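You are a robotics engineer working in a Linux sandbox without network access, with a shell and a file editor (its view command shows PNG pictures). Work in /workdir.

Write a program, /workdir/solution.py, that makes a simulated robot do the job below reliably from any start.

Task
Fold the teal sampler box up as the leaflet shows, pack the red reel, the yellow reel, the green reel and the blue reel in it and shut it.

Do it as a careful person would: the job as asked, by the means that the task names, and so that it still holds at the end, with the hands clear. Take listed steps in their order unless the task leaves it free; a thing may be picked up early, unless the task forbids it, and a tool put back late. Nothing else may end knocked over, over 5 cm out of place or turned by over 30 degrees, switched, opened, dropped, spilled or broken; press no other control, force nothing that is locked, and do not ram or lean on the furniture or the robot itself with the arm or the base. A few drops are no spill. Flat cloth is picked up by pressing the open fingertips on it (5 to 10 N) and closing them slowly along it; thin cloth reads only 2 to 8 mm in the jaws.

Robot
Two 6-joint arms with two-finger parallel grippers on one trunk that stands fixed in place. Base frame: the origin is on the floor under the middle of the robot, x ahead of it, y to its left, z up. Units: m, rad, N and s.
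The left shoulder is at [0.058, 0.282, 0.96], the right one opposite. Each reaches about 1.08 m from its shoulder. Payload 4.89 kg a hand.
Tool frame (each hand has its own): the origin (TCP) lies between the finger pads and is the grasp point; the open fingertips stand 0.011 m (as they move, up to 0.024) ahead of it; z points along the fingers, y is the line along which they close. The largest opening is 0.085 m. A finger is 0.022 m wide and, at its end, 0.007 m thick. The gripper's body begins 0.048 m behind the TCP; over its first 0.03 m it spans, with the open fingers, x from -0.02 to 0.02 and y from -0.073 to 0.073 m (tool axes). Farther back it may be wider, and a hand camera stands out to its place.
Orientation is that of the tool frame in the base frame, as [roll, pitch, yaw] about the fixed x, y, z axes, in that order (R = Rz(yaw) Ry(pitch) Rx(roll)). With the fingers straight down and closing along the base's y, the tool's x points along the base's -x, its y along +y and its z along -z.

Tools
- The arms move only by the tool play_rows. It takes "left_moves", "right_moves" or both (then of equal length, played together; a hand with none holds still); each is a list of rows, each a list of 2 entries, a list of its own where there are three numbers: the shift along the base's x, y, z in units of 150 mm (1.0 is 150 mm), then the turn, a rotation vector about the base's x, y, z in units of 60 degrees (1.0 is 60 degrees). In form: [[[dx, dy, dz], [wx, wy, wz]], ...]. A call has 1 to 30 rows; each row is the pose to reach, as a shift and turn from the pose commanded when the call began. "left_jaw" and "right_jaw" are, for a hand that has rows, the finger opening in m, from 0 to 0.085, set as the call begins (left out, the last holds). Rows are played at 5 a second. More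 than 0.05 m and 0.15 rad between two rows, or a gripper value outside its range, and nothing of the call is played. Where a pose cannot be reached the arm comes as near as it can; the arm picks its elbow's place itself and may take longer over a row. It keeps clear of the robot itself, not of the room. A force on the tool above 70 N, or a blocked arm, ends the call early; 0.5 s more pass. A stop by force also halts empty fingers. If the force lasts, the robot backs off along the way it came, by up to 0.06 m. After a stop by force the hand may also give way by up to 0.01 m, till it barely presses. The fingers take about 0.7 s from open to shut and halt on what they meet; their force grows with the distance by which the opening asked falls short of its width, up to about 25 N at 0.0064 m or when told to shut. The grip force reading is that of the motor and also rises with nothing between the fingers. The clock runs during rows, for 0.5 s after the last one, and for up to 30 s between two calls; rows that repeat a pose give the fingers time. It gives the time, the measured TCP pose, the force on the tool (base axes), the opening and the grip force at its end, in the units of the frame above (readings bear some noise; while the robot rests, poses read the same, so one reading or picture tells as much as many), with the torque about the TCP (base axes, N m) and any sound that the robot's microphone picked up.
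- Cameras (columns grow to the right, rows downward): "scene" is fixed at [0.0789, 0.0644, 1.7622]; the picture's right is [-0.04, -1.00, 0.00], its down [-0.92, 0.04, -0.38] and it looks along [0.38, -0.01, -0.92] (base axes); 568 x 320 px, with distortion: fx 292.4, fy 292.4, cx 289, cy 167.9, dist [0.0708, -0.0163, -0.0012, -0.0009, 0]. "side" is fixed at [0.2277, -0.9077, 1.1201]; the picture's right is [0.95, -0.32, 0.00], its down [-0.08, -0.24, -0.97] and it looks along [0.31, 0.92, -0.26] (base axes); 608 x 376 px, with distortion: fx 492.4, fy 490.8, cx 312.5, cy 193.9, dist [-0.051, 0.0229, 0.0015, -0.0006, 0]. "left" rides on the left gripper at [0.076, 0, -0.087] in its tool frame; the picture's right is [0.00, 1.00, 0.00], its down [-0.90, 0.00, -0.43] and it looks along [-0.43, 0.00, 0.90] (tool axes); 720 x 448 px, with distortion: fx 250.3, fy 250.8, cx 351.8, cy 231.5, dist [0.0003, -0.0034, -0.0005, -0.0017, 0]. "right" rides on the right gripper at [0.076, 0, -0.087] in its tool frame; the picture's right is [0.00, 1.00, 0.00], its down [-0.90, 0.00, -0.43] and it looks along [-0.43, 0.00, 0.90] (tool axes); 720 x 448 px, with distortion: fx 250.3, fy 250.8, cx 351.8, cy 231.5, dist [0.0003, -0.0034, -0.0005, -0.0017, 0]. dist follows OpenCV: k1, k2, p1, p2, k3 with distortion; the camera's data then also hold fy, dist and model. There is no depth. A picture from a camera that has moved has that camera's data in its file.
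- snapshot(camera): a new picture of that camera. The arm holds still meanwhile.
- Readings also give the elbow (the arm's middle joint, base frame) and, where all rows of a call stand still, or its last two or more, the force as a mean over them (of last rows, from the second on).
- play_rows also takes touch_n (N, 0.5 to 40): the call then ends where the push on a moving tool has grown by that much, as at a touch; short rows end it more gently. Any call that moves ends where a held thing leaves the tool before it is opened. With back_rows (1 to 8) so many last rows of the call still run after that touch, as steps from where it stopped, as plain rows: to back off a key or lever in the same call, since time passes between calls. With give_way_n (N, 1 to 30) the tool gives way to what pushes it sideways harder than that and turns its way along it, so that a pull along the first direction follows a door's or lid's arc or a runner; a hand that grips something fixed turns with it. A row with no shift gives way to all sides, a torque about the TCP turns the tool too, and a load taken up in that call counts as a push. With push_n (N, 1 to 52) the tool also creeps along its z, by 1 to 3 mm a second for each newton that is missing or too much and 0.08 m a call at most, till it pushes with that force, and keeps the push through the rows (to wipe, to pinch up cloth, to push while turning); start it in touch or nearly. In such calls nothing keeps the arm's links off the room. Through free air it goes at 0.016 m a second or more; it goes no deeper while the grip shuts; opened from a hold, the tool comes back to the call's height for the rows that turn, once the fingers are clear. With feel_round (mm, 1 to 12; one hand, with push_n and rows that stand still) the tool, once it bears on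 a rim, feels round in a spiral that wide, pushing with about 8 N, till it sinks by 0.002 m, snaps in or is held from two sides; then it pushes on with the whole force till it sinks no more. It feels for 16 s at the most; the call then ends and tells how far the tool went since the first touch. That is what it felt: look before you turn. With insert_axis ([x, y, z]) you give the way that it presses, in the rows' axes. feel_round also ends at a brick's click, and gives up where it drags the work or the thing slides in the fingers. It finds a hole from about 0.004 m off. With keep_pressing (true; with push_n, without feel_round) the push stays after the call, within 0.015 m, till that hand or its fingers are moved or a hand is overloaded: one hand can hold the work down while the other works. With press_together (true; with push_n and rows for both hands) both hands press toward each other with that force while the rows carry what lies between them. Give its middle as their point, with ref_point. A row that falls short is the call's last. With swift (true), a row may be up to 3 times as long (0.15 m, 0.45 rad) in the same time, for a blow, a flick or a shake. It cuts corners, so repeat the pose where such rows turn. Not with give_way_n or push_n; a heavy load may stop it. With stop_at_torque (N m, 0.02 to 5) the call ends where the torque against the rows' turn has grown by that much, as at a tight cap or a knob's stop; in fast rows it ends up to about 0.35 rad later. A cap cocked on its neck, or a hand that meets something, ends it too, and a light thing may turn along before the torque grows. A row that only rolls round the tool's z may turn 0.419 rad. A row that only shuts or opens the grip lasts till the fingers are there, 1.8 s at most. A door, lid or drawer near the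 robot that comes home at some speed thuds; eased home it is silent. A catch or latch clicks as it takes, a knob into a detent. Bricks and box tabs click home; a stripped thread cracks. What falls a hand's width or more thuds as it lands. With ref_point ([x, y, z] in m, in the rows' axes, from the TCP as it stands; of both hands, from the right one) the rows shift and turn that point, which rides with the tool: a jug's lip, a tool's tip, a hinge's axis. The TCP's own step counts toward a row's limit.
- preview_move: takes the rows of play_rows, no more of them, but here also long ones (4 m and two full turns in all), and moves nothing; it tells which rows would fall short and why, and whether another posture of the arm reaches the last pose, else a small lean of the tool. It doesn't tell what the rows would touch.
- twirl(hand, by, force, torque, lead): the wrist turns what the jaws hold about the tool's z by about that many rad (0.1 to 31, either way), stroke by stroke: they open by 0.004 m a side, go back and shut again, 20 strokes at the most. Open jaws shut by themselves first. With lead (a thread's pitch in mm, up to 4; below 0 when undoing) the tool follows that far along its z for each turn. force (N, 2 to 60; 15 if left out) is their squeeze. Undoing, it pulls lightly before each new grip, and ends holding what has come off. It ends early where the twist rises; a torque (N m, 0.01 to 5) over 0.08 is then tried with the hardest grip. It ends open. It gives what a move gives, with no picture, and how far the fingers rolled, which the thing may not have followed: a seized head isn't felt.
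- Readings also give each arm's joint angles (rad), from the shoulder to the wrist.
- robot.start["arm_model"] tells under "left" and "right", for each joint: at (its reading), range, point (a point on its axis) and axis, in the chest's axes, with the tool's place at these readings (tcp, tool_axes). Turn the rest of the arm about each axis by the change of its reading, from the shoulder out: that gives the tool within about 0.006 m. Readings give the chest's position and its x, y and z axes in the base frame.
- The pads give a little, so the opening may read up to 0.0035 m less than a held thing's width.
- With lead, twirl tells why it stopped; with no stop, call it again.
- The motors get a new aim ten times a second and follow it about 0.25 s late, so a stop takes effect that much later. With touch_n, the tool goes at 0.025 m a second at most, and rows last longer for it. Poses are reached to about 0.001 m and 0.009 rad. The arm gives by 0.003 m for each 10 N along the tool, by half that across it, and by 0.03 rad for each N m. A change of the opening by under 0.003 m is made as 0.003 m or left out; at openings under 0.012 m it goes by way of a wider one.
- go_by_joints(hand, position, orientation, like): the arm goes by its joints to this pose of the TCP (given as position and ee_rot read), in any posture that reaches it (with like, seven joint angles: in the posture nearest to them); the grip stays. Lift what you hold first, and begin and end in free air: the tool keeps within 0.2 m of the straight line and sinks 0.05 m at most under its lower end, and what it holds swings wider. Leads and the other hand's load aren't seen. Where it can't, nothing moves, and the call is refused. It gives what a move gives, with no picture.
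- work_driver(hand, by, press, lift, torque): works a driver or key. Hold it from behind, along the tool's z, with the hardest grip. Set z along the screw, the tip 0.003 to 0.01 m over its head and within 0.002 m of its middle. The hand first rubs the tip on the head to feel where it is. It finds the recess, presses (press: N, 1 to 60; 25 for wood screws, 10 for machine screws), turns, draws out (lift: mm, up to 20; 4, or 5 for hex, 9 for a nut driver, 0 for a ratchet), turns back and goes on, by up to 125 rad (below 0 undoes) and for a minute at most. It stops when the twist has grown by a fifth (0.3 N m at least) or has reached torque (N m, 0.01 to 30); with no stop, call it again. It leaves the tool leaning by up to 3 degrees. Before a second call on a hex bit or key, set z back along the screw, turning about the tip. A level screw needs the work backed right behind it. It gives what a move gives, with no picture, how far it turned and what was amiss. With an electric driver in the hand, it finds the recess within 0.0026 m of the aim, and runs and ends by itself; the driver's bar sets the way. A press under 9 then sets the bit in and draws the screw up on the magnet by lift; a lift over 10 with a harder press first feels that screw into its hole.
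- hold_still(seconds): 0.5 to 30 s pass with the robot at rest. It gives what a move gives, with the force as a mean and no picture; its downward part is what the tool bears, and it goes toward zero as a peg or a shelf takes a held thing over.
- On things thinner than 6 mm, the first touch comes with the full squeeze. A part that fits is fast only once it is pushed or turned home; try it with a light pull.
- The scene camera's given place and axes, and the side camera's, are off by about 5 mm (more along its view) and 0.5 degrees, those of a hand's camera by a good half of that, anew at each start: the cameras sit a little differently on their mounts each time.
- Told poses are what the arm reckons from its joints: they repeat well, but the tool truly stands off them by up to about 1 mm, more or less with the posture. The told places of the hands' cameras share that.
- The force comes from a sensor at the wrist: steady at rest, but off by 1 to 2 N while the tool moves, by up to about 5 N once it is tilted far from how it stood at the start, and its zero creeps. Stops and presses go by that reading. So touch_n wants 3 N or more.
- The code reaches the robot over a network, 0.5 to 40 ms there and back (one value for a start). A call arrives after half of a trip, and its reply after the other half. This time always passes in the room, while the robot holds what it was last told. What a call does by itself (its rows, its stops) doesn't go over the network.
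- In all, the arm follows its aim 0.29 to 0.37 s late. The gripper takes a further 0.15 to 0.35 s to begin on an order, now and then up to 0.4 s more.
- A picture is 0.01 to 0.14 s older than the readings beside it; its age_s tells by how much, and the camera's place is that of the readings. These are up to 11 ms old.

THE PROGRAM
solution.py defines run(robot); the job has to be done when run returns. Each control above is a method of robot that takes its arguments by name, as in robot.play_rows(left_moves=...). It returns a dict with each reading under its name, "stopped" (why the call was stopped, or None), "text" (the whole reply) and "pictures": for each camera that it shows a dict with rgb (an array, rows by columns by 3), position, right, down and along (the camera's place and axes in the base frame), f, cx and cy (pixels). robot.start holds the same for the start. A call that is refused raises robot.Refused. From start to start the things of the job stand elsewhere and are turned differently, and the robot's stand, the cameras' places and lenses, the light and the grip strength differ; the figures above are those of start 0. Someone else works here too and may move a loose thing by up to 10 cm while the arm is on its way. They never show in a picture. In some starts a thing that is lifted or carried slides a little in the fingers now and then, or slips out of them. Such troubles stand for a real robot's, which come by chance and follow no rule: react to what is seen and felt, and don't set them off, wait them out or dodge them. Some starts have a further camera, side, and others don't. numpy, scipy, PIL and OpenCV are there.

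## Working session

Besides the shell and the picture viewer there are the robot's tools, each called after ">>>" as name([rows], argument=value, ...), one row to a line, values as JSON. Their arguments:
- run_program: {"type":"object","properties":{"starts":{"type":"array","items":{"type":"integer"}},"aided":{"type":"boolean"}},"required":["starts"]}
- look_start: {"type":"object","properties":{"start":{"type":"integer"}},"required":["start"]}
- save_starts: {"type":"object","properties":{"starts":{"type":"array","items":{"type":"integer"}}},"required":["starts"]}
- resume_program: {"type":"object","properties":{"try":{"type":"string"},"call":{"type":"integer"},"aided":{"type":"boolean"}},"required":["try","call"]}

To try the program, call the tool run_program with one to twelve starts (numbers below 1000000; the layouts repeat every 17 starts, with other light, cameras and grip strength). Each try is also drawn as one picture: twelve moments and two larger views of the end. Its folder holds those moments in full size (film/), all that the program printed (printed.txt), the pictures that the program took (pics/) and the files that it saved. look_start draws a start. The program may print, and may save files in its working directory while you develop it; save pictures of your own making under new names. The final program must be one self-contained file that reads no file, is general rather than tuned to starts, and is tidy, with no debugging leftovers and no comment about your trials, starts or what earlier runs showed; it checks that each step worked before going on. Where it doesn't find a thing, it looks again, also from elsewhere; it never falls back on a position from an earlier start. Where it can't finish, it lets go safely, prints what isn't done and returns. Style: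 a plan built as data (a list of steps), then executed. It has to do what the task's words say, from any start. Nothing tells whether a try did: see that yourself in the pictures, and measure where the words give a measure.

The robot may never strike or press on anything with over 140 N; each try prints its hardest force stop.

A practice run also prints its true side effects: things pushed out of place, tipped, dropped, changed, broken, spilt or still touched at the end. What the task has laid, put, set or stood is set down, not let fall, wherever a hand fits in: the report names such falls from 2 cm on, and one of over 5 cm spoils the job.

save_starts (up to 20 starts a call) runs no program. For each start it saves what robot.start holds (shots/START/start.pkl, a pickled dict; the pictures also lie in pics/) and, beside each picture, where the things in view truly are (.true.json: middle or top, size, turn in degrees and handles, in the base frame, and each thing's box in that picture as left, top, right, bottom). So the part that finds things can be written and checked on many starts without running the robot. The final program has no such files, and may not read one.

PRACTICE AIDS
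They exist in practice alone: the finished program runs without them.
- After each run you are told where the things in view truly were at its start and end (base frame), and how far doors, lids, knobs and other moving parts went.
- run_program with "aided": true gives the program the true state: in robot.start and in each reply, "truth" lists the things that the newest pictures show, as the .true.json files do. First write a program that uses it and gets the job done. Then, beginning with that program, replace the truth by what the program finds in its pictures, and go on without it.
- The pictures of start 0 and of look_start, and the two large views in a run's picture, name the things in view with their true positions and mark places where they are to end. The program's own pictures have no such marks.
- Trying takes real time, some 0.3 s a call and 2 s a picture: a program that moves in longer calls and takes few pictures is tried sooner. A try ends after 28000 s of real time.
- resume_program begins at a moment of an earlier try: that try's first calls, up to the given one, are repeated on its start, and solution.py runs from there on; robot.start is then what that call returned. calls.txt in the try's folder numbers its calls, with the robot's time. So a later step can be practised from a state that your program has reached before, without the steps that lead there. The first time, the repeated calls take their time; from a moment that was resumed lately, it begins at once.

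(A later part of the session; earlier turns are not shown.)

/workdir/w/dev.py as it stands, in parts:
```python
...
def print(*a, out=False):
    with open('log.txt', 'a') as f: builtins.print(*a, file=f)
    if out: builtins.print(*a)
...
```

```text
truly, at the start (base frame, m): teal sampler box middle [0.567, -0.058, 0.746], turned -103.0 degrees; red reel middle [0.443, 0.15, 0.761], turned 85.0 degrees; teal sampler box inside top [0.569, -0.059, 0.748], turned -103.0 degrees; yellow reel middle [0.531, 0.153, 0.761], turned -93.0 degrees; green reel middle [0.602, 0.155, 0.761], turned -94.0 degrees; blue reel middle [0.683, 0.106, 0.761], turned -100.0 degrees; teal sampler box right side middle [0.544, -0.16, 0.746], turned to 0.0 degrees (shut 90.0, open 0.0); teal sampler box right back ear middle [0.635, -0.181, 0.746], turned to 0.0 degrees (shut 90.0, open 0.0); teal sampler box back wall middle [0.659, -0.08, 0.746], turned to -0.0 degrees (shut 90.0, open 0.0); teal sampler box right front ear middle [0.45, -0.138, 0.746], turned to -0.0 degrees (shut 90.0, open 0.0); end board middle [0.48, 0.21, 0.765], turned 0.0 degrees; teal sampler box front wall middle [0.475, -0.037, 0.746], turned to -0.0 degrees (shut 90.0, open 0.0); teal sampler box right lid wing middle [0.727, -0.192, 0.746], turned to 0.0 degrees (shut 90.0, open 0.0); show tray middle [0.541, 0.36, 0.757], turned -90.0 degrees; teal sampler box wall top middle [0.45, -0.031, 0.746], turned to -0.0 degrees (shut 90.0, open 0.0); teal sampler box lid middle [0.746, -0.1, 0.746], turned to 0.0 degrees (shut 90.0, open 0.0)
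truly, at the end (base frame, m): teal sampler box middle [0.543, -0.057, 0.746], turned -102.0 degrees; red reel middle [0.513, -0.085, 0.764], turned 119.0 degrees; teal sampler box inside top [0.545, -0.058, 0.748], turned -102.0 degrees; yellow reel middle [0.567, -0.096, 0.764], turned -75.0 degrees; green reel middle [0.526, -0.02, 0.764], turned -61.0 degrees; blue reel middle [0.58, -0.032, 0.764], turned -66.0 degrees; teal sampler box left lid wing middle [0.563, 0.016, 0.775], turned to 95.0 degrees (shut 90.0, open 0.0); teal sampler box left side middle [0.56, 0.023, 0.769], turned to 89.1 degrees (shut 90.0, open 0.0); teal sampler box right back ear middle [0.599, -0.126, 0.769], turned to 89.3 degrees (shut 90.0, open 0.0); teal sampler box right lid wing middle [0.532, -0.133, 0.775], turned to 93.9 degrees (shut 90.0, open 0.0); teal sampler box right side middle [0.527, -0.138, 0.769], turned to 89.1 degrees (shut 90.0, open 0.0); teal sampler box left back ear middle [0.622, -0.016, 0.769], turned to 89.3 degrees (shut 90.0, open 0.0); teal sampler box lid middle [0.55, -0.059, 0.792], turned to 92.5 degrees (shut 90.0, open 0.0); teal sampler box back wall middle [0.614, -0.072, 0.769], turned to 87.2 degrees (shut 90.0, open 0.0); teal sampler box left front ear middle [0.487, 0.009, 0.769], turned to 89.6 degrees (shut 90.0, open 0.0); teal sampler box wall top middle [0.476, -0.044, 0.792], turned to 88.2 degrees (shut 90.0, open 0.0)
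truly, parts that move: teal sampler box right side turns from 90 (shut) to 0 (open) degrees: 0 at the start, 0 to 152.4 on the way, 89.1 at the end; teal sampler box right back ear turns from 90 (shut) to 0 (open) degrees: 0 at the start, -51.1 to 169 on the way, 89.3 at the end; teal sampler box back wall turns from 90 (shut) to 0 (open) degrees: -0 at the start, -0.9 to 90.5 on the way, 87.2 at the end; teal sampler box right front ear turns from 90 (shut) to 0 (open) degrees: -0 at the start, -51.1 to 158.5 on the way, 89.6 at the end; teal sampler box front wall turns from 90 (shut) to 0 (open) degrees: -0 at the start, -0.2 to 90.6 on the way, 89.3 at the end; teal sampler box right lid wing turns from 90 (shut) to 0 (open) degrees: 0 at the start, 0 to 169.2 on the way, 93.9 at the end; teal sampler box wall top turns from 90 (shut) to 0 (open) degrees: -0 at the start, -0 to 90.1 on the way, 88.2 at the end; teal sampler box lid turns from 90 (shut) to 0 (open) degrees: 0 at the start, -2.3 to 92.5 on the way, 92.5 at the end
pack the yellow reel: the reel isn't in the fingers
The box is folded, packed and shut.

start 1040: the program ran to its end; ended at 451 s after 229 calls; force stops 0; side effects: none; picture: runs/057_start1040/film.png
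truly, at the start (base frame, m): teal sampler box middle [0.421, 0.0, 0.746], turned -90.0 degrees; red reel middle [0.26, 0.143, 0.761], turned -161.0 degrees; teal sampler box inside top [0.423, 0.0, 0.748], turned -90.0 degrees; yellow reel middle [0.359, 0.176, 0.761], turned -84.0 degrees; green reel middle [0.469, 0.205, 0.761], turned -97.0 degrees; blue reel middle [0.551, 0.201, 0.761], turned -110.0 degrees; teal sampler box right lid wing middle [0.606, -0.096, 0.746], turned to 0.0 degrees (shut 90.0, open 0.0); teal sampler box right back ear middle [0.514, -0.105, 0.746], turned to 0.0 degrees (shut 90.0, open 0.0); corner post middle [0.57, 0.435, 0.768], turned -90.0 degrees; corner post middle [0.57, 0.385, 0.768], turned -90.0 degrees; corner post middle [0.57, 0.485, 0.768], turned -90.0 degrees; teal sampler box lid middle [0.604, -0.002, 0.746], turned to 0.0 degrees (shut 90.0, open 0.0); corner post middle [0.57, 0.335, 0.768], turned -90.0 degrees; side rail middle [0.62, 0.41, 0.753], turned -90.0 degrees; teal sampler box back wall middle [0.515, -0.001, 0.746], turned to -0.0 degrees (shut 90.0, open 0.0); teal sampler box lid flap middle [0.689, -0.002, 0.746], turned to 0.0 degrees (shut 90.0, open 0.0)
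truly, at the end (base frame, m): teal sampler box middle [0.372, -0.005, 0.746], turned -90.0 degrees; red reel middle [0.344, -0.038, 0.764], turned -116.0 degrees; teal sampler box inside top [0.373, -0.005, 0.748], turned -90.0 degrees; yellow reel middle [0.401, -0.039, 0.764], turned -40.0 degrees; green reel middle [0.344, 0.028, 0.764], turned -52.0 degrees; blue reel middle [0.4, 0.027, 0.764], turned -66.0 degrees; teal sampler box left lid wing middle [0.376, 0.07, 0.774], turned to 95.4 degrees (shut 90.0, open 0.0); teal sampler box right lid wing middle [0.376, -0.081, 0.774], turned to 94.7 degrees (shut 90.0, open 0.0); teal sampler box left side middle [0.372, 0.077, 0.769], turned to 89.2 degrees (shut 90.0, open 0.0); teal sampler box left back ear middle [0.44, 0.051, 0.769], turned to 89.3 degrees (shut 90.0, open 0.0); teal sampler box right side middle [0.372, -0.087, 0.769], turned to 89.2 degrees (shut 90.0, open 0.0); teal sampler box right back ear middle [0.44, -0.061, 0.769], turned to 89.3 degrees (shut 90.0, open 0.0); teal sampler box lid middle [0.379, -0.005, 0.791], turned to 92.9 degrees (shut 90.0, open 0.0); teal sampler box back wall middle [0.444, -0.005, 0.769], turned to 87.2 degrees (shut 90.0, open 0.0); teal sampler box left front ear middle [0.303, 0.048, 0.769], turned to 89.6 degrees (shut 90.0, open 0.0); teal sampler box right front ear middle [0.303, -0.058, 0.769], turned to 89.6 degrees (shut 90.0, open 0.0)
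truly, parts that move: teal sampler box right lid wing turns from 90 (shut) to 0 (open) degrees: 0 at the start, 0 to 170.3 on the way, 94.7 at the end; teal sampler box right back ear turns from 90 (shut) to 0 (open) degrees: 0 at the start, -53.7 to 167 on the way, 89.3 at the end; teal sampler box lid turns from 90 (shut) to 0 (open) degrees: 0 at the start, -1.6 to 92.9 on the way, 92.9 at the end; teal sampler box back wall turns from 90 (shut) to 0 (open) degrees: -0 at the start, -0.6 to 90.5 on the way, 87.2 at the end; teal sampler box lid flap turns from 90 (shut) to 0 (open) degrees: 0 at the start, 0 to 124.5 on the way, 86.6 at the end; teal sampler box left back ear turns from 90 (shut) to 0 (open) degrees: 0 at the start, -60.6 to 168.1 on the way, 89.3 at the end; teal sampler box left side turns from 90 (shut) to 0 (open) degrees: 0 at the start, 0 to 155.2 on the way, 89.2 at the end; teal sampler box right side turns from 90 (shut) to 0 (open) degrees: 0 at the start, 0 to 153.1 on the way, 89.2 at the end
The box is folded, packed and shut.

start 1041: the program ran to its end; ended at 448 s after 225 calls; force stops 0; side effects: none; picture: runs/057_start1041/film.png
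truly, at the start (base frame, m): teal sampler box middle [0.381, -0.18, 0.746], turned -101.0 degrees; red reel middle [0.276, 0.024, 0.761], turned 145.0 degrees; teal sampler box inside top [0.383, -0.181, 0.748], turned -101.0 degrees; yellow reel middle [0.361, 0.027, 0.761], turned -65.0 degrees; green reel middle [0.44, 0.063, 0.761], turned -92.0 degrees; blue reel middle [0.533, 0.056, 0.761], turned -36.0 degrees; teal sampler box right lid wing middle [0.545, -0.309, 0.746], turned to 0.0 degrees (shut 90.0, open 0.0); teal sampler box right back ear middle [0.453, -0.301, 0.746], turned to 0.0 degrees (shut 90.0, open 0.0); teal sampler box lid middle [0.561, -0.216, 0.746], turned to -0.0 degrees (shut 90.0, open 0.0); teal sampler box back wall middle [0.474, -0.199, 0.746], turned to -0.0 degrees (shut 90.0, open 0.0); end board middle [0.515, 0.11, 0.765], turned 0.0 degrees; corner post middle [0.57, 0.185, 0.768], turned -90.0 degrees; teal sampler box lid flap middle [0.644, -0.233, 0.746], turned to 0.0 degrees (shut 90.0, open 0.0); corner post middle [0.57, 0.235, 0.768], turned -90.0 degrees; teal sampler box right side middle [0.361, -0.283, 0.746], turned to -0.0 degrees (shut 90.0, open 0.0); teal sampler box left lid wing middle [0.582, -0.125, 0.746], turned to 0.0 degrees (shut 90.0, open 0.0)
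truly, at the end (base frame, m): teal sampler box middle [0.395, -0.176, 0.746], turned -101.0 degrees; red reel middle [0.367, -0.204, 0.764], turned 179.0 degrees; teal sampler box inside top [0.397, -0.176, 0.748], turned -101.0 degrees; yellow reel middle [0.421, -0.215, 0.764], turned -32.0 degrees; green reel middle [0.38, -0.14, 0.764], turned -82.0 degrees; blue reel middle [0.435, -0.15, 0.764], turned -27.0 degrees; teal sampler box left lid wing middle [0.415, -0.102, 0.775], turned to 93.2 degrees (shut 90.0, open 0.0); teal sampler box right back ear middle [0.451, -0.245, 0.769], turned to 89.3 degrees (shut 90.0, open 0.0); teal sampler box left side middle [0.411, -0.096, 0.769], turned to 89.2 degrees (shut 90.0, open 0.0); teal sampler box right lid wing middle [0.385, -0.251, 0.775], turned to 94.7 degrees (shut 90.0, open 0.0); teal sampler box right side middle [0.379, -0.256, 0.769], turned to 89.2 degrees (shut 90.0, open 0.0); teal sampler box left back ear middle [0.474, -0.134, 0.769], turned to 89.3 degrees (shut 90.0, open 0.0); teal sampler box lid middle [0.402, -0.177, 0.792], turned to 92.7 degrees (shut 90.0, open 0.0); teal sampler box back wall middle [0.467, -0.19, 0.769], turned to 87.2 degrees (shut 90.0, open 0.0); teal sampler box left front ear middle [0.339, -0.11, 0.769], turned to 89.6 degrees (shut 90.0, open 0.0); teal sampler box wall top middle [0.328, -0.163, 0.792], turned to 88.2 degrees (shut 90.0, open 0.0)
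truly, parts that move: teal sampler box right lid wing turns from 90 (shut) to 0 (open) degrees: 0 at the start, 0 to 170.5 on the way, 94.7 at the end; teal sampler box right back ear turns from 90 (shut) to 0 (open) degrees: 0 at the start, -58.6 to 165.7 on the way, 89.3 at the end; teal sampler box lid turns from 90 (shut) to 0 (open) degrees: -0 at the start, -0 to 92.7 on the way, 92.7 at the end; teal sampler box back wall turns from 90 (shut) to 0 (open) degrees: -0 at the start, -0.5 to 90.5 on the way, 87.2 at the end; teal sampler box lid flap turns from 90 (shut) to 0 (open) degrees: 0 at the start, 0 to 125 on the way, 86.8 at the end; teal sampler box right side turns from 90 (shut) to 0 (open) degrees: -0 at the start, -0 to 154.6 on the way, 89.2 at the end; teal sampler box left lid wing turns from 90 (shut) to 0 (open) degrees: 0 at the start, 0 to 167.8 on the way, 93.2 at the end; teal sampler box left back ear turns from 90 (shut) to 0 (open) degrees: 0 at the start, -40.9 to 171.2 on the way, 89.3 at the end
The box is folded, packed and shut.

start 1042: the program ran to its end; ended at 452 s after 219 calls; force stops 0; side effects: none; picture: runs/057_start1042/film.png
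truly, at the start (base frame, m): teal sampler box middle [0.406, -0.078, 0.746], turned -97.0 degrees; red reel middle [0.332, 0.13, 0.761], turned -52.0 degrees; teal sampler box inside top [0.407, -0.078, 0.748], turned -97.0 degrees; yellow reel middle [0.618, 0.081, 0.761], turned 95.0 degrees; green reel middle [0.422, 0.13, 0.761], turned -91.0 degrees; blue reel middle [0.55, 0.154, 0.761], turned -68.0 degrees; teal sampler box right lid wing middle [0.579, -0.194, 0.746], turned to 0.0 degrees (shut 90.0, open 0.0); teal sampler box right back ear middle [0.486, -0.193, 0.746], turned to 0.0 degrees (shut 90.0, open 0.0); teal sampler box lid middle [0.587, -0.1, 0.746], turned to 0.0 degrees (shut 90.0, open 0.0); teal sampler box lid flap middle [0.671, -0.111, 0.746], turned to 0.0 degrees (shut 90.0, open 0.0); teal sampler box back wall middle [0.499, -0.09, 0.746], turned to -0.0 degrees (shut 90.0, open 0.0); show tray leaflet middle [0.804, 0.475, 0.884], turned -90.0 degrees; corner post middle [0.57, 0.385, 0.768], turned -90.0 degrees; corner post middle [0.57, 0.435, 0.768], turned -90.0 degrees; corner post middle [0.57, 0.335, 0.768], turned -90.0 degrees; side rail middle [0.62, 0.36, 0.753], turned -90.0 degrees
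truly, at the end (base frame, m): teal sampler box middle [0.385, -0.078, 0.746], turned -95.0 degrees; red reel middle [0.357, -0.108, 0.764], turned -12.0 degrees; teal sampler box inside top [0.387, -0.078, 0.748], turned -95.0 degrees; yellow reel middle [0.414, -0.114, 0.764], turned 135.0 degrees; green reel middle [0.364, -0.043, 0.764], turned -28.0 degrees; blue reel middle [0.42, -0.048, 0.764], turned -4.0 degrees; teal sampler box left lid wing middle [0.396, -0.003, 0.774], turned to 93.8 degrees (shut 90.0, open 0.0); teal sampler box right lid wing middle [0.383, -0.154, 0.774], turned to 94.5 degrees (shut 90.0, open 0.0); teal sampler box left side middle [0.392, 0.003, 0.769], turned to 89.4 degrees (shut 90.0, open 0.0); teal sampler box right back ear middle [0.448, -0.14, 0.769], turned to 89.3 degrees (shut 90.0, open 0.0); teal sampler box right side middle [0.378, -0.159, 0.769], turned to 89.4 degrees (shut 90.0, open 0.0); teal sampler box left back ear middle [0.458, -0.028, 0.769], turned to 89.3 degrees (shut 90.0, open 0.0); teal sampler box lid middle [0.392, -0.079, 0.791], turned to 92.9 degrees (shut 90.0, open 0.0); teal sampler box back wall middle [0.458, -0.085, 0.769], turned to 87.2 degrees (shut 90.0, open 0.0); teal sampler box left front ear middle [0.322, -0.019, 0.769], turned to 89.6 degrees (shut 90.0, open 0.0); teal sampler box wall top middle [0.317, -0.072, 0.791], turned to 90.7 degrees (shut 90.0, open 0.0)
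truly, parts that move: teal sampler box right lid wing turns from 90 (shut) to 0 (open) degrees: 0 at the start, 0 to 170.9 on the way, 94.5 at the end; teal sampler box right back ear turns from 90 (shut) to 0 (open) degrees: 0 at the start, -56.3 to 166 on the way, 89.3 at the end; teal sampler box lid turns from 90 (shut) to 0 (open) degrees: 0 at the start, -4.2 to 92.9 on the way, 92.9 at the end; teal sampler box lid flap turns from 90 (shut) to 0 (open) degrees: 0 at the start, 0 to 124.1 on the way, 86.6 at the end; teal sampler box back wall turns from 90 (shut) to 0 (open) degrees: -0 at the start, -0.7 to 90.7 on the way, 87.2 at the end; teal sampler box left back ear turns from 90 (shut) to 0 (open) degrees: 0 at the start, -48.1 to 168.1 on the way, 89.3 at the end; teal sampler box left side turns from 90 (shut) to 0 (open) degrees: 0 at the start, 0 to 151.6 on the way, 89.4 at the end; teal sampler box right side turns from 90 (shut) to 0 (open) degrees: 0 at the start, 0 to 153.9 on the way, 89.4 at the end
The box is folded, packed and shut.

start 1043: the program ran to its end; ended at 457 s after 223 calls; force stops 0; side effects: none; picture: runs/057_start1043/film.png
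truly, at the start (base frame, m): teal sampler box middle [0.453, -0.126, 0.746], turned -99.0 degrees; red reel middle [0.369, 0.11, 0.761], turned -96.0 degrees; teal sampler box inside top [0.454, -0.126, 0.748], turned -99.0 degrees; yellow reel middle [0.497, 0.071, 0.761], turned -114.0 degrees; green reel middle [0.596, 0.046, 0.761], turned -81.0 degrees; blue reel middle [0.349, 0.042, 0.761], turned 5.0 degrees; show tray middle [0.491, 0.31, 0.757], turned -90.0 degrees; corner post middle [0.67, 0.285, 0.768], turned -90.0 degrees; end board middle [0.615, 0.16, 0.765], turned 0.0 degrees; corner post middle [0.67, 0.235, 0.768], turned -90.0 degrees; corner post middle [0.67, 0.335, 0.768], turned -90.0 degrees; end board middle [0.43, 0.16, 0.765], turned 0.0 degrees; teal sampler box lid middle [0.634, -0.156, 0.746], turned to -0.0 degrees (shut 90.0, open 0.0); teal sampler box right lid wing middle [0.621, -0.249, 0.746], turned to 0.0 degrees (shut 90.0, open 0.0); corner post middle [0.67, 0.385, 0.768], turned -90.0 degrees; teal sampler box back wall middle [0.546, -0.141, 0.746], turned to -0.0 degrees (shut 90.0, open 0.0)
truly, at the end (base frame, m): teal sampler box middle [0.5, -0.123, 0.746], turned -99.0 degrees; red reel middle [0.471, -0.152, 0.764], turned 30.0 degrees; teal sampler box inside top [0.502, -0.124, 0.748], turned -99.0 degrees; yellow reel middle [0.527, -0.161, 0.764], turned -80.0 degrees; green reel middle [0.482, -0.086, 0.764], turned -22.0 degrees; blue reel middle [0.538, -0.096, 0.764], turned 64.0 degrees; teal sampler box left lid wing middle [0.517, -0.049, 0.775], turned to 92.9 degrees (shut 90.0, open 0.0); teal sampler box right back ear middle [0.559, -0.19, 0.769], turned to 89.3 degrees (shut 90.0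, open 0.0); teal sampler box left side middle [0.514, -0.043, 0.769], turned to 89.2 degrees (shut 90.0, open 0.0); teal sampler box right lid wing middle [0.492, -0.199, 0.775], turned to 93.8 degrees (shut 90.0, open 0.0); teal sampler box right side middle [0.487, -0.204, 0.769], turned to 89.2 degrees (shut 90.0, open 0.0); teal sampler box left back ear middle [0.577, -0.079, 0.769], turned to 89.3 degrees (shut 90.0, open 0.0); teal sampler box lid middle [0.508, -0.125, 0.792], turned to 92.2 degrees (shut 90.0, open 0.0); teal sampler box back wall middle [0.572, -0.135, 0.769], turned to 87.1 degrees (shut 90.0, open 0.0); teal sampler box left front ear middle [0.442, -0.06, 0.769], turned to 89.6 degrees (shut 90.0, open 0.0); teal sampler box wall top middle [0.433, -0.112, 0.792], turned to 89.4 degrees (shut 90.0, open 0.0)
truly, parts that move: teal sampler box lid turns from 90 (shut) to 0 (open) degrees: -0 at the start, -3.5 to 92.2 on the way, 92.2 at the end; teal sampler box right lid wing turns from 90 (shut) to 0 (open) degrees: 0 at the start, 0 to 169.3 on the way, 93.8 at the end; teal sampler box back wall turns from 90 (shut) to 0 (open) degrees: -0 at the start, -0.7 to 90.6 on the way, 87.1 at the end; teal sampler box right back ear turns from 90 (shut) to 0 (open) degrees: 0 at the start, -52.7 to 166.5 on the way, 89.3 at the end; teal sampler box left side turns from 90 (shut) to 0 (open) degrees: 0 at the start, 0 to 149.8 on the way, 89.2 at the end; teal sampler box left back ear turns from 90 (shut) to 0 (open) degrees: 0 at the start, -41.2 to 167.5 on the way, 89.3 at the end; teal sampler box right side turns from 90 (shut) to 0 (open) degrees: 0 at the start, 0 to 152.8 on the way, 89.2 at the end; teal sampler box left front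 ear turns from 90 (shut) to 0 (open) degrees: -0 at the start, -41.3 to 156.9 on the way, 89.6 at the end
The box is folded, packed and shut.

start 1044: the program ran to its end; ended at 443 s after 209 calls; force stops 0; side effects: none; picture: runs/057_start1044/film.png
truly, at the start (base frame, m): teal sampler box middle [0.526, -0.167, 0.746], turned 70.0 degrees; red reel middle [0.286, 0.053, 0.761], turned -97.0 degrees; teal sampler box inside top [0.524, -0.167, 0.748], turned 70.0 degrees; yellow reel middle [0.355, 0.057, 0.761], turned -86.0 degrees; green reel middle [0.456, 0.023, 0.761], turned -82.0 degrees; blue reel middle [0.546, 0.002, 0.761], turned 173.0 degrees; teal sampler box left front ear middle [0.581, -0.298, 0.746], turned to -0.0 degrees (shut 90.0, open 0.0); light switch rocker middle [0.886, -0.25, 1.143], turned to 7.0 degrees (shut -7.0, open 7.0); teal sampler box front wall middle [0.615, -0.2, 0.746], turned to -0.0 degrees (shut 90.0, open 0.0); teal sampler box wall top middle [0.639, -0.208, 0.746], turned to -0.0 degrees (shut 90.0, open 0.0); corner post middle [0.57, 0.185, 0.768], turned -90.0 degrees; end board middle [0.515, 0.11, 0.765], turned 0.0 degrees; teal sampler box inner wall middle [0.663, -0.217, 0.746], turned to 0.0 degrees (shut 90.0, open 0.0); teal sampler box left side middle [0.49, -0.265, 0.746], turned to 0.0 degrees (shut 90.0, open 0.0); corner post middle [0.57, 0.235, 0.768], turned -90.0 degrees; corner post middle [0.57, 0.285, 0.768], turned -90.0 degrees
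truly, at the end (base frame, m): teal sampler box middle [0.524, -0.169, 0.746], turned 70.0 degrees; red reel middle [0.534, -0.208, 0.764], turned -72.0 degrees; teal sampler box inside top [0.522, -0.168, 0.748], turned 70.0 degrees; yellow reel middle [0.481, -0.19, 0.764], turned -61.0 degrees; green reel middle [0.556, -0.146, 0.764], turned 33.0 degrees; blue reel middle [0.504, -0.127, 0.764], turned -162.0 degrees; teal sampler box right lid wing middle [0.545, -0.096, 0.775], turned to 94.5 degrees (shut 90.0, open 0.0); teal sampler box wall top middle [0.589, -0.192, 0.792], turned to 88.6 degrees (shut 90.0, open 0.0); teal sampler box left front ear middle [0.571, -0.242, 0.769], turned to 89.6 degrees (shut 90.0, open 0.0); teal sampler box right side middle [0.551, -0.092, 0.769], turned to 89.1 degrees (shut 90.0, open 0.0); teal sampler box left lid wing middle [0.495, -0.239, 0.775], turned to 94.0 degrees (shut 90.0, open 0.0); teal sampler box left side middle [0.497, -0.246, 0.769], turned to 89.1 degrees (shut 90.0, open 0.0); teal sampler box lid flap middle [0.581, -0.189, 0.774], turned to 87.0 degrees (shut 90.0, open 0.0); teal sampler box front wall middle [0.592, -0.193, 0.769], turned to 89.3 degrees (shut 90.0, open 0.0); teal sampler box inner wall middle [0.585, -0.191, 0.769], turned to 90.4 degrees (shut 90.0, open 0.0); teal sampler box right front ear middle [0.606, -0.142, 0.769], turned to 89.6 degrees (shut 90.0, open 0.0)
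truly, parts that move: teal sampler box left front ear turns from 90 (shut) to 0 (open) degrees: -0 at the start, -51.6 to 156.9 on the way, 89.6 at the end; light switch rocker turns from -7 (shut) to 7 (open) degrees: 7 at the start, 7 to 7 on the way, 7 at the end; teal sampler box front wall turns from 90 (shut) to 0 (open) degrees: -0 at the start, -0.2 to 90.8 on the way, 89.3 at the end; teal sampler box wall top turns from 90 (shut) to 0 (open) degrees: -0 at the start, -0 to 90.5 on the way, 88.6 at the end; teal sampler box inner wall turns from 90 (shut) to 0 (open) degrees: 0 at the start, 0 to 121.2 on the way, 90.4 at the end; teal sampler box left side turns from 90 (shut) to 0 (open) degrees: 0 at the start, 0 to 152.5 on the way, 89.1 at the end; teal sampler box right back ear turns from 90 (shut) to 0 (open) degrees: 0 at the start, -47.8 to 165.1 on the way, 89.3 at the end; teal sampler box right side turns from 90 (shut) to 0 (open) degrees: 0 at the start, 0 to 151.5 on the way, 89.1 at the end
The box is folded, packed and shut.

start 1045: the program ran to its end; ended at 450 s after 228 calls; force stops 0; side effects: none; picture: runs/057_start1045/film.png
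truly, at the start (base frame, m): teal sampler box middle [0.368, -0.108, 0.746], turned -86.0 degrees; red reel middle [0.283, 0.112, 0.761], turned -91.0 degrees; teal sampler box inside top [0.37, -0.108, 0.748], turned -86.0 degrees; yellow reel middle [0.376, 0.09, 0.761], turned -69.0 degrees; green reel middle [0.596, 0.081, 0.761], turned 33.0 degrees; blue reel middle [0.503, 0.083, 0.761], turned -157.0 degrees; show tray leaflet middle [0.804, 0.425, 0.884], turned -90.0 degrees; side rail middle [0.668, 0.31, 0.753], turned -90.0 degrees; side rail middle [0.62, 0.31, 0.753], turned -90.0 degrees; corner post middle [0.57, 0.335, 0.768], turned -90.0 degrees; corner post middle [0.57, 0.285, 0.768], turned -90.0 degrees; corner post middle [0.57, 0.385, 0.768], turned -90.0 degrees; corner post middle [0.57, 0.235, 0.768], turned -90.0 degrees; teal sampler box right back ear middle [0.469, -0.206, 0.746], turned to 0.0 degrees (shut 90.0, open 0.0); teal sampler box right lid wing middle [0.56, -0.189, 0.746], turned to 0.0 degrees (shut 90.0, open 0.0); end board middle [0.515, 0.16, 0.765], turned 0.0 degrees
truly, at the end (base frame, m): teal sampler box middle [0.381, -0.102, 0.746], turned -86.0 degrees; red reel middle [0.362, -0.136, 0.764], turned -42.0 degrees; teal sampler box inside top [0.383, -0.101, 0.748], turned -86.0 degrees; yellow reel middle [0.417, -0.132, 0.764], turned -20.0 degrees; green reel middle [0.357, -0.071, 0.764], turned 58.0 degrees; blue reel middle [0.412, -0.066, 0.764], turned -132.0 degrees; teal sampler box right lid wing middle [0.391, -0.177, 0.775], turned to 94.6 degrees (shut 90.0, open 0.0); teal sampler box left lid wing middle [0.38, -0.026, 0.775], turned to 93.9 degrees (shut 90.0, open 0.0); teal sampler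 box right side middle [0.388, -0.183, 0.769], turned to 89.1 degrees (shut 90.0, open 0.0); teal sampler box left back ear middle [0.445, -0.04, 0.769], turned to 89.3 degrees (shut 90.0, open 0.0); teal sampler box right back ear middle [0.454, -0.153, 0.769], turned to 89.3 degrees (shut 90.0, open 0.0); teal sampler box left side middle [0.375, -0.02, 0.769], turned to 89.1 degrees (shut 90.0, open 0.0); teal sampler box lid middle [0.388, -0.101, 0.792], turned to 92.5 degrees (shut 90.0, open 0.0); teal sampler box back wall middle [0.454, -0.096, 0.769], turned to 87.2 degrees (shut 90.0, open 0.0); teal sampler box right front ear middle [0.317, -0.16, 0.769], turned to 89.6 degrees (shut 90.0, open 0.0); teal sampler box wall top middle [0.313, -0.107, 0.792], turned to 86.8 degrees (shut 90.0, open 0.0)
truly, parts that move: teal sampler box right back ear turns from 90 (shut) to 0 (open) degrees: 0 at the start, -58.4 to 165.3 on the way, 89.3 at the end; teal sampler box right lid wing turns from 90 (shut) to 0 (open) degrees: 0 at the start, 0 to 170.9 on the way, 94.6 at the end; teal sampler box left back ear turns from 90 (shut) to 0 (open) degrees: 0 at the start, -45.7 to 168.3 on the way, 89.3 at the end; teal sampler box right side turns from 90 (shut) to 0 (open) degrees: 0 at the start, 0 to 154.5 on the way, 89.1 at the end; teal sampler box left lid wing turns from 90 (shut) to 0 (open) degrees: 0 at the start, 0 to 169.2 on the way, 93.9 at the end; teal sampler box left side turns from 90 (shut) to 0 (open) degrees: 0 at the start, 0 to 150.9 on the way, 89.1 at the end; teal sampler box back wall turns from 90 (shut) to 0 (open) degrees: -0 at the start, -0.6 to 90.5 on the way, 87.2 at the end; teal sampler box lid turns from 90 (shut) to 0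 (open) degrees: -0 at the start, -2.6 to 92.5 on the way, 92.5 at the end
The box is folded, packed and shut.

start 1046: the program ran to its end; ended at 433 s after 210 calls; force stops 0; side effects: none; picture: runs/057_start1046/film.png
truly, at the start (base frame, m): teal sampler box middle [0.548, -0.012, 0.746], turned -120.0 degrees; red reel middle [0.414, 0.178, 0.761], turned 62.0 degrees; teal sampler box inside top [0.55, -0.013, 0.748], turned -120.0 degrees; yellow reel middle [0.529, 0.198, 0.761], turned -78.0 degrees; green reel middle [0.594, 0.179, 0.761], turned -94.0 degrees; blue reel middle [0.73, 0.126, 0.761], turned 140.0 degrees; show tray middle [0.541, 0.41, 0.757], turned -90.0 degrees; corner post middle [0.72, 0.435, 0.768], turned -90.0 degrees; corner post middle [0.72, 0.385, 0.768], turned -90.0 degrees; corner post middle [0.72, 0.485, 0.768], turned -90.0 degrees; end board middle [0.48, 0.26, 0.765], turned 0.0 degrees; teal sampler box right back ear middle [0.577, -0.149, 0.746], turned to 0.0 degrees (shut 90.0, open 0.0); corner post middle [0.72, 0.335, 0.768], turned -90.0 degrees; teal sampler box right side middle [0.496, -0.102, 0.746], turned to 0.0 degrees (shut 90.0, open 0.0); end board middle [0.665, 0.26, 0.765], turned 0.0 degrees; teal sampler box right lid wing middle [0.662, -0.187, 0.746], turned to 0.0 degrees (shut 90.0, open 0.0)
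truly, at the end (base frame, m): teal sampler box middle [0.55, -0.012, 0.746], turned -119.0 degrees; red reel middle [0.513, -0.029, 0.764], turned 78.0 degrees; teal sampler box inside top [0.551, -0.012, 0.748], turned -119.0 degrees; yellow reel middle [0.562, -0.056, 0.764], turned -62.0 degrees; green reel middle [0.545, 0.028, 0.764], turned -102.0 degrees; blue reel middle [0.595, 0.001, 0.764], turned 180.0 degrees; teal sampler box left lid wing middle [0.59, 0.053, 0.776], turned to 93.6 degrees (shut 90.0, open 0.0); teal sampler box right back ear middle [0.582, -0.094, 0.769], turned to 89.4 degrees (shut 90.0, open 0.0); teal sampler box left side middle [0.589, 0.06, 0.769], turned to 89.0 degrees (shut 90.0, open 0.0); teal sampler box back wall middle [0.613, -0.047, 0.769], turned to 87.1 degrees (shut 90.0, open 0.0); teal sampler box right lid wing middle [0.516, -0.08, 0.776], turned to 93.9 degrees (shut 90.0, open 0.0); teal sampler box lid middle [0.556, -0.015, 0.792], turned to 92.1 degrees (shut 90.0, open 0.0); teal sampler box left front ear middle [0.516, 0.068, 0.769], turned to 89.6 degrees (shut 90.0, open 0.0); teal sampler box right side middle [0.51, -0.083, 0.769], turned to 89.0 degrees (shut 90.0, open 0.0); teal sampler box left back ear middle [0.637, 0.004, 0.769], turned to 89.4 degrees (shut 90.0, open 0.0); teal sampler box wall top middle [0.49, 0.022, 0.792], turned to 82.2 degrees (shut 90.0, open 0.0)
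truly, parts that move: teal sampler box right back ear turns from 90 (shut) to 0 (open) degrees: 0 at the start, -52.4 to 167 on the way, 89.4 at the end; teal sampler box right side turns from 90 (shut) to 0 (open) degrees: 0 at the start, 0 to 152.7 on the way, 89 at the end; teal sampler box right lid wing turns from 90 (shut) to 0 (open) degrees: 0 at the start, -0.4 to 170.3 on the way, 93.9 at the end; teal sampler box left side turns from 90 (shut) to 0 (open) degrees: 0 at the start, 0 to 150.1 on the way, 89 at the end; teal sampler box left back ear turns from 90 (shut) to 0 (open) degrees: 0 at the start, -42.4 to 167.3 on the way, 89.4 at the end; teal sampler box back wall turns from 90 (shut) to 0 (open) degrees: -0 at the start, -0.5 to 90.5 on the way, 87.1 at the end; teal sampler box lid turns from 90 (shut) to 0 (open) degrees: -0 at the start, -0 to 92.1 on the way, 92.1 at the end; teal sampler box left front ear turns from 90 (shut) to 0 (open) degrees: -0 at the start, -42.5 to 157.2 on the way, 89.6 at the end
The box is folded, packed and shut.

start 1047: the program ran to its end; ended at 481 s after 267 calls; force stops 0; side effects: none; picture: runs/057_start1047/film.png
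truly, at the start (base frame, m): teal sampler box middle [0.535, -0.027, 0.746], turned -97.0 degrees; red reel middle [0.4, 0.194, 0.761], turned 107.0 degrees; teal sampler box inside top [0.536, -0.027, 0.748], turned -97.0 degrees; yellow reel middle [0.484, 0.179, 0.761], turned -53.0 degrees; green reel middle [0.637, 0.146, 0.761], turned -119.0 degrees; blue reel middle [0.752, 0.207, 0.761], turned -59.0 degrees; end board middle [0.48, 0.26, 0.765], turned 0.0 degrees; show tray middle [0.541, 0.41, 0.757], turned -90.0 degrees; end board middle [0.665, 0.26, 0.765], turned 0.0 degrees; corner post middle [0.72, 0.335, 0.768], turned -90.0 degrees; corner post middle [0.72, 0.385, 0.768], turned -90.0 degrees; teal sampler box right side middle [0.522, -0.131, 0.746], turned to 0.0 degrees (shut 90.0, open 0.0); corner post middle [0.72, 0.435, 0.768], turned -90.0 degrees; teal sampler box right back ear middle [0.614, -0.142, 0.746], turned to 0.0 degrees (shut 90.0, open 0.0); teal sampler box back wall middle [0.628, -0.039, 0.746], turned to -0.0 degrees (shut 90.0, open 0.0); teal sampler box right front ear middle [0.426, -0.118, 0.746], turned to -0.0 degrees (shut 90.0, open 0.0)
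truly, at the end (base frame, m): teal sampler box middle [0.541, -0.026, 0.746], turned -96.0 degrees; red reel middle [0.514, -0.057, 0.764], turned 146.0 degrees; teal sampler box inside top [0.542, -0.026, 0.748], turned -96.0 degrees; yellow reel middle [0.57, -0.063, 0.764], turned -14.0 degrees; green reel middle [0.521, 0.009, 0.764], turned 26.0 degrees; blue reel middle [0.576, 0.002, 0.764], turned 5.0 degrees; teal sampler box wall top middle [0.472, -0.019, 0.792], turned to 88.4 degrees (shut 90.0, open 0.0); teal sampler box inner wall middle [0.476, -0.02, 0.77], turned to 90.7 degrees (shut 90.0, open 0.0); teal sampler box front wall middle [0.469, -0.019, 0.769], turned to 89.3 degrees (shut 90.0, open 0.0); teal sampler box left front ear middle [0.478, 0.034, 0.769], turned to 89.6 degrees (shut 90.0, open 0.0); teal sampler box left side middle [0.549, 0.055, 0.769], turned to 89.2 degrees (shut 90.0, open 0.0); teal sampler box right side middle [0.532, -0.108, 0.769], turned to 89.2 degrees (shut 90.0, open 0.0); teal sampler box right front ear middle [0.467, -0.072, 0.769], turned to 89.6 degrees (shut 90.0, open 0.0); teal sampler box right lid wing middle [0.679, -0.116, 0.833], turned to 94.8 degrees (shut 90.0, open 0.0); teal sampler box left back ear middle [0.614, 0.023, 0.769], turned to 90.3 degrees (shut 90.0, open 0.0); teal sampler box left lid wing middle [0.694, 0.034, 0.833], turned to 96.8 degrees (shut 90.0, open 0.0)
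truly, parts that move: teal sampler box right side turns from 90 (shut) to 0 (open) degrees: 0 at the start, 0 to 153.5 on the way, 89.2 at the end; teal sampler box right back ear turns from 90 (shut) to 0 (open) degrees: 0 at the start, -55.1 to 165.5 on the way, 85.8 at the end; teal sampler box back wall turns from 90 (shut) to 0 (open) degrees: -0 at the start, -0.6 to 90.6 on the way, 36.8 at the end; teal sampler box right front ear turns from 90 (shut) to 0 (open) degrees: -0 at the start, -55.2 to 155.5 on the way, 89.6 at the end; teal sampler box left back ear turns from 90 (shut) to 0 (open) degrees: 0 at the start, -53.9 to 172 on the way, 90.3 at the end; teal sampler box left side turns from 90 (shut) to 0 (open) degrees: 0 at the start, 0 to 153.2 on the way, 89.2 at the end; teal sampler box right lid wing turns from 90 (shut) to 0 (open) degrees: 0 at the start, 0 to 171.7 on the way, 94.8 at the end; teal sampler box left lid wing turns from 90 (shut) to 0 (open) degrees: 0 at the start, 0 to 172 on the way, 96.8 at the end
check the reels: the box isn't to be seen
check the reels: the box isn't to be seen
check the reels: the box isn't to be seen
check the reels: the box isn't to be seen
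check the reels: the box isn't to be seen
Not done: check the reels; shut the lid.
```

```bash
cd /workdir; cat w/rp.py; echo ------; cat w/t13.py; echo -----; cat w/show.py; ls runs/057_start1047/pics | grep png | tr '\n' ' '
```

```text
import glob, json, os, sys
for f in ('a_model','b_see','c_arms','d_job'): exec(open('/workdir/src/%s.py'%f).read())
from PIL import Image
np.set_printoptions(precision=1, suppress=True, linewidth=200)
def views(d, nums, mounts):
    V=[]
    for n in nums:
        p=glob.glob('%s/pics/%03d_*.png'%(d,n))[0]
        pic=json.load(open(p[:-4]+'.json')); pic['rgb']=np.array(Image.open(p).convert('RGB'))
        V.append(View(p[:-4].split('_')[-1],pic,mounts))
    return V
def surveyed(d):
    mounts={h:np.zeros(6) for h in HANDS}
    nums=[int(os.path.basename(p)[:3]) for p in sorted(glob.glob(d+'/pics/*.png')) if '000_' not in os.path.basename(p)][1:5]
    V=views(d,nums,mounts); box=search_box(V,[745])[1]
    names=[n for n in PANELS if n not in ("floor", "front wall", "wall top", "back wall")]
    fit_box(box,V,names,(14,8,4,2,1),mounts=True)
    return box,mounts
------
exec(open('/workdir/w/rp.py').read())
import re
from multiprocessing import Pool
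cv2.setNumThreads(1)
def cases(d):
    L=open(d+'/log.txt').read().splitlines()
    calls=[int(l.split()[0]) for l in open(d+'/calls.txt') if 'snapshot' in l]
    pics=[int(os.path.basename(p)[:3]) for p in sorted(glob.glob(d+'/pics/*.png')) if '000_' not in os.path.basename(p)]
    P=dict(zip(calls,pics)); last=None
    for l in L:
        if l.startswith('   fit'): last=l
        if l.startswith('#S') and last:
            S=json.loads(l[3:]); n=int(last.split()[1]); e=[float(x) for x in re.findall(r'-?\d+\.?\d*',last.split('true at')[1])]
            if S['index'] not in (13,14,15,16): yield d,S,(P[n-1],P[n]),e
            last=None
def work(c):
    d,S,nums,e=c; b=Bench.__new__(Bench); b.box=Box(*S['pose'],S['table']); b.box.angles=S['angles']; b.latched=S['latched']
    b.views=views(d,nums,{h:np.array(m) for h,m in S['mounts'].items()})
    T=np.append(b.box.to_base((e[0],e[1],0))[:2],b.box.pose[2]-e[2]); A=b.box.axes()[:2,:2]
    rng=np.random.default_rng(nums[0]); out=[]
    for s,t in ((2,.5),(8,2),(15,4),(25,8),(60,15)):
        g=T+np.append(s*unit(rng.normal(size=2)),t*rng.uniform(-1,1)); ok=b.locate(g); err=b.box.pose-T
        cnt=fit_box(b.box,b.views,b.steady_panels(),(1,)) if ok else (0,0)
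        out.append((S['index']-1,s,ok,*(A@err[:2]),err[2],*cnt))
    return out
if __name__=='__main__':
    steps=eval(sys.argv[1])
    C=[c for d in sorted(glob.glob('runs/04[135]_start*')) for c in cases(d) if c[1]['index']-1 in steps]
    R=np.array([r for o in Pool().map(work,C) for r in o],float)
    for k in steps:
        for s in (2,8,15,25,60):
            r=R[(R[:,0]==k)&(R[:,1]==s)]; ok=r[:,2]>0; bad=ok&((np.abs(r[:,3:5]).max(1)>4.5)|(np.abs(r[:,5])>2)); g=r[ok&~bad]
            print(k,s,'n',len(r),'miss',(~ok).sum(),'WRONG',bad.sum(),r[bad][:3,3:].round().tolist() if bad.any() else '',*(('mean',g[:,3:6].mean(0),'sd',g[:,3:6].std(0),'mincount',g[:,6:].min(0)) if s==2 else ()))
-----
import sys, glob, os, numpy as np, cv2
from PIL import Image
# show.py RUN [cols] [width] names...   (RUN: number or 'last'); names: substrings of picture files
run=sys.argv[1]
d=sorted(glob.glob('runs/*'),key=lambda p:int(os.path.basename(p).split('_')[0]))[-1] if run=='last' else glob.glob('runs/'+run+'*')[0]
cols=int(sys.argv[2]); W=int(sys.argv[3]); names=sys.argv[4:]
fs=sorted(f for f in glob.glob(d+'/pics/*.png') if not os.path.basename(f).startswith('000'))
if names: fs=[f for n in names for f in sorted(glob.glob(d+'/pics/*.png')+glob.glob(d+'/*.png')+glob.glob(d+'/film/*.png')) if n in f[len(d):] and ('000_' in n or '/000_' not in f)]
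ims=[]
for f in fs:
    im=np.array(Image.open(f).convert('RGB'))
    if 'side' in f and os.environ.get('CROP'):
        a=list(map(int,os.environ['CROP'].split(','))); im=im[a[1]:a[3],a[0]:a[2]]
    if f.endswith(('_left.png','_right.png')): im=im[::-1,::-1]
    im=cv2.resize(im,(W,int(W*448/720)),interpolation=cv2.INTER_CUBIC if W>im.shape[1] else cv2.INTER_AREA)
    im=(255*(im/255)**0.75).astype(np.uint8)
    cv2.putText(im,os.path.basename(f)[:-4],(4,16),0,0.55,(255,255,0),2); ims.append(im)
while len(ims)%cols: ims.append(np.zeros_like(ims[0]))
Image.fromarray(np.vstack([np.hstack(ims[i:i+cols]) for i in range(0,len(ims),cols)])).save('w/a.png'); print(d,len(fs))
000_left.png 000_right.png 000_scene.png 000_side.png 001_scene.png 003_left.png 004_right.png 007_left.png 008_right.png 014_left.png 015_right.png 020_left.png 021_right.png 026_left.png 027_right.png 044_left.png 045_right.png 061_left.png 062_right.png 078_left.png 079_right.png 095_left.png 096_right.png 125_left.png 126_right.png 131_left.png 132_right.png 136_left.png 137_right.png 152_left.png 153_right.png 166_left.png 167_right.png 181_left.png 182_right.png 192_left.png 193_right.png 195_left.png 196_right.png 199_left.png 208_left.png 211_left.png 220_left.png 223_left.png 232_left.png 235_left.png 244_left.png 247_left.png 248_right.png 250_left.png 251_right.png 253_left.png 254_right.png 256_left.png 257_right.png 259_left.png 260_right.png 262_left.png 263_right.png 265_left.png 266_right.png 268_left.png 269_right.png 271_left.png 272_right.png 275_left.png 276_right.png 278_left.png 279_right.png 281_left.png 282_right.png 284_left.png 285_right.png 287_left.png 288_right.png 290_left.png 291_right.png 293_left.png 294_right.png 296_left.png 297_right.png 299_left.png 300_right.png 302_left.png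 303_right.png 306_left.png 307_right.png 
```

```bash
cd /workdir && python3 - <<'E'
import glob,cv2,numpy as np
p=sorted(glob.glob('runs/057_start1047/pics/*.png'))
print(len(p))
q=p[-40:-36]
print(q)
t=[cv2.imread(x) for x in q]
cv2.imwrite('w/f1047.png',np.vstack([np.hstack(t[i:i+2]) for i in range(0,4,2)]))
E
```

```text
87
['runs/057_start1047/pics/247_left.png', 'runs/057_start1047/pics/248_right.png', 'runs/057_start1047/pics/250_left.png', 'runs/057_start1047/pics/251_right.png']
```

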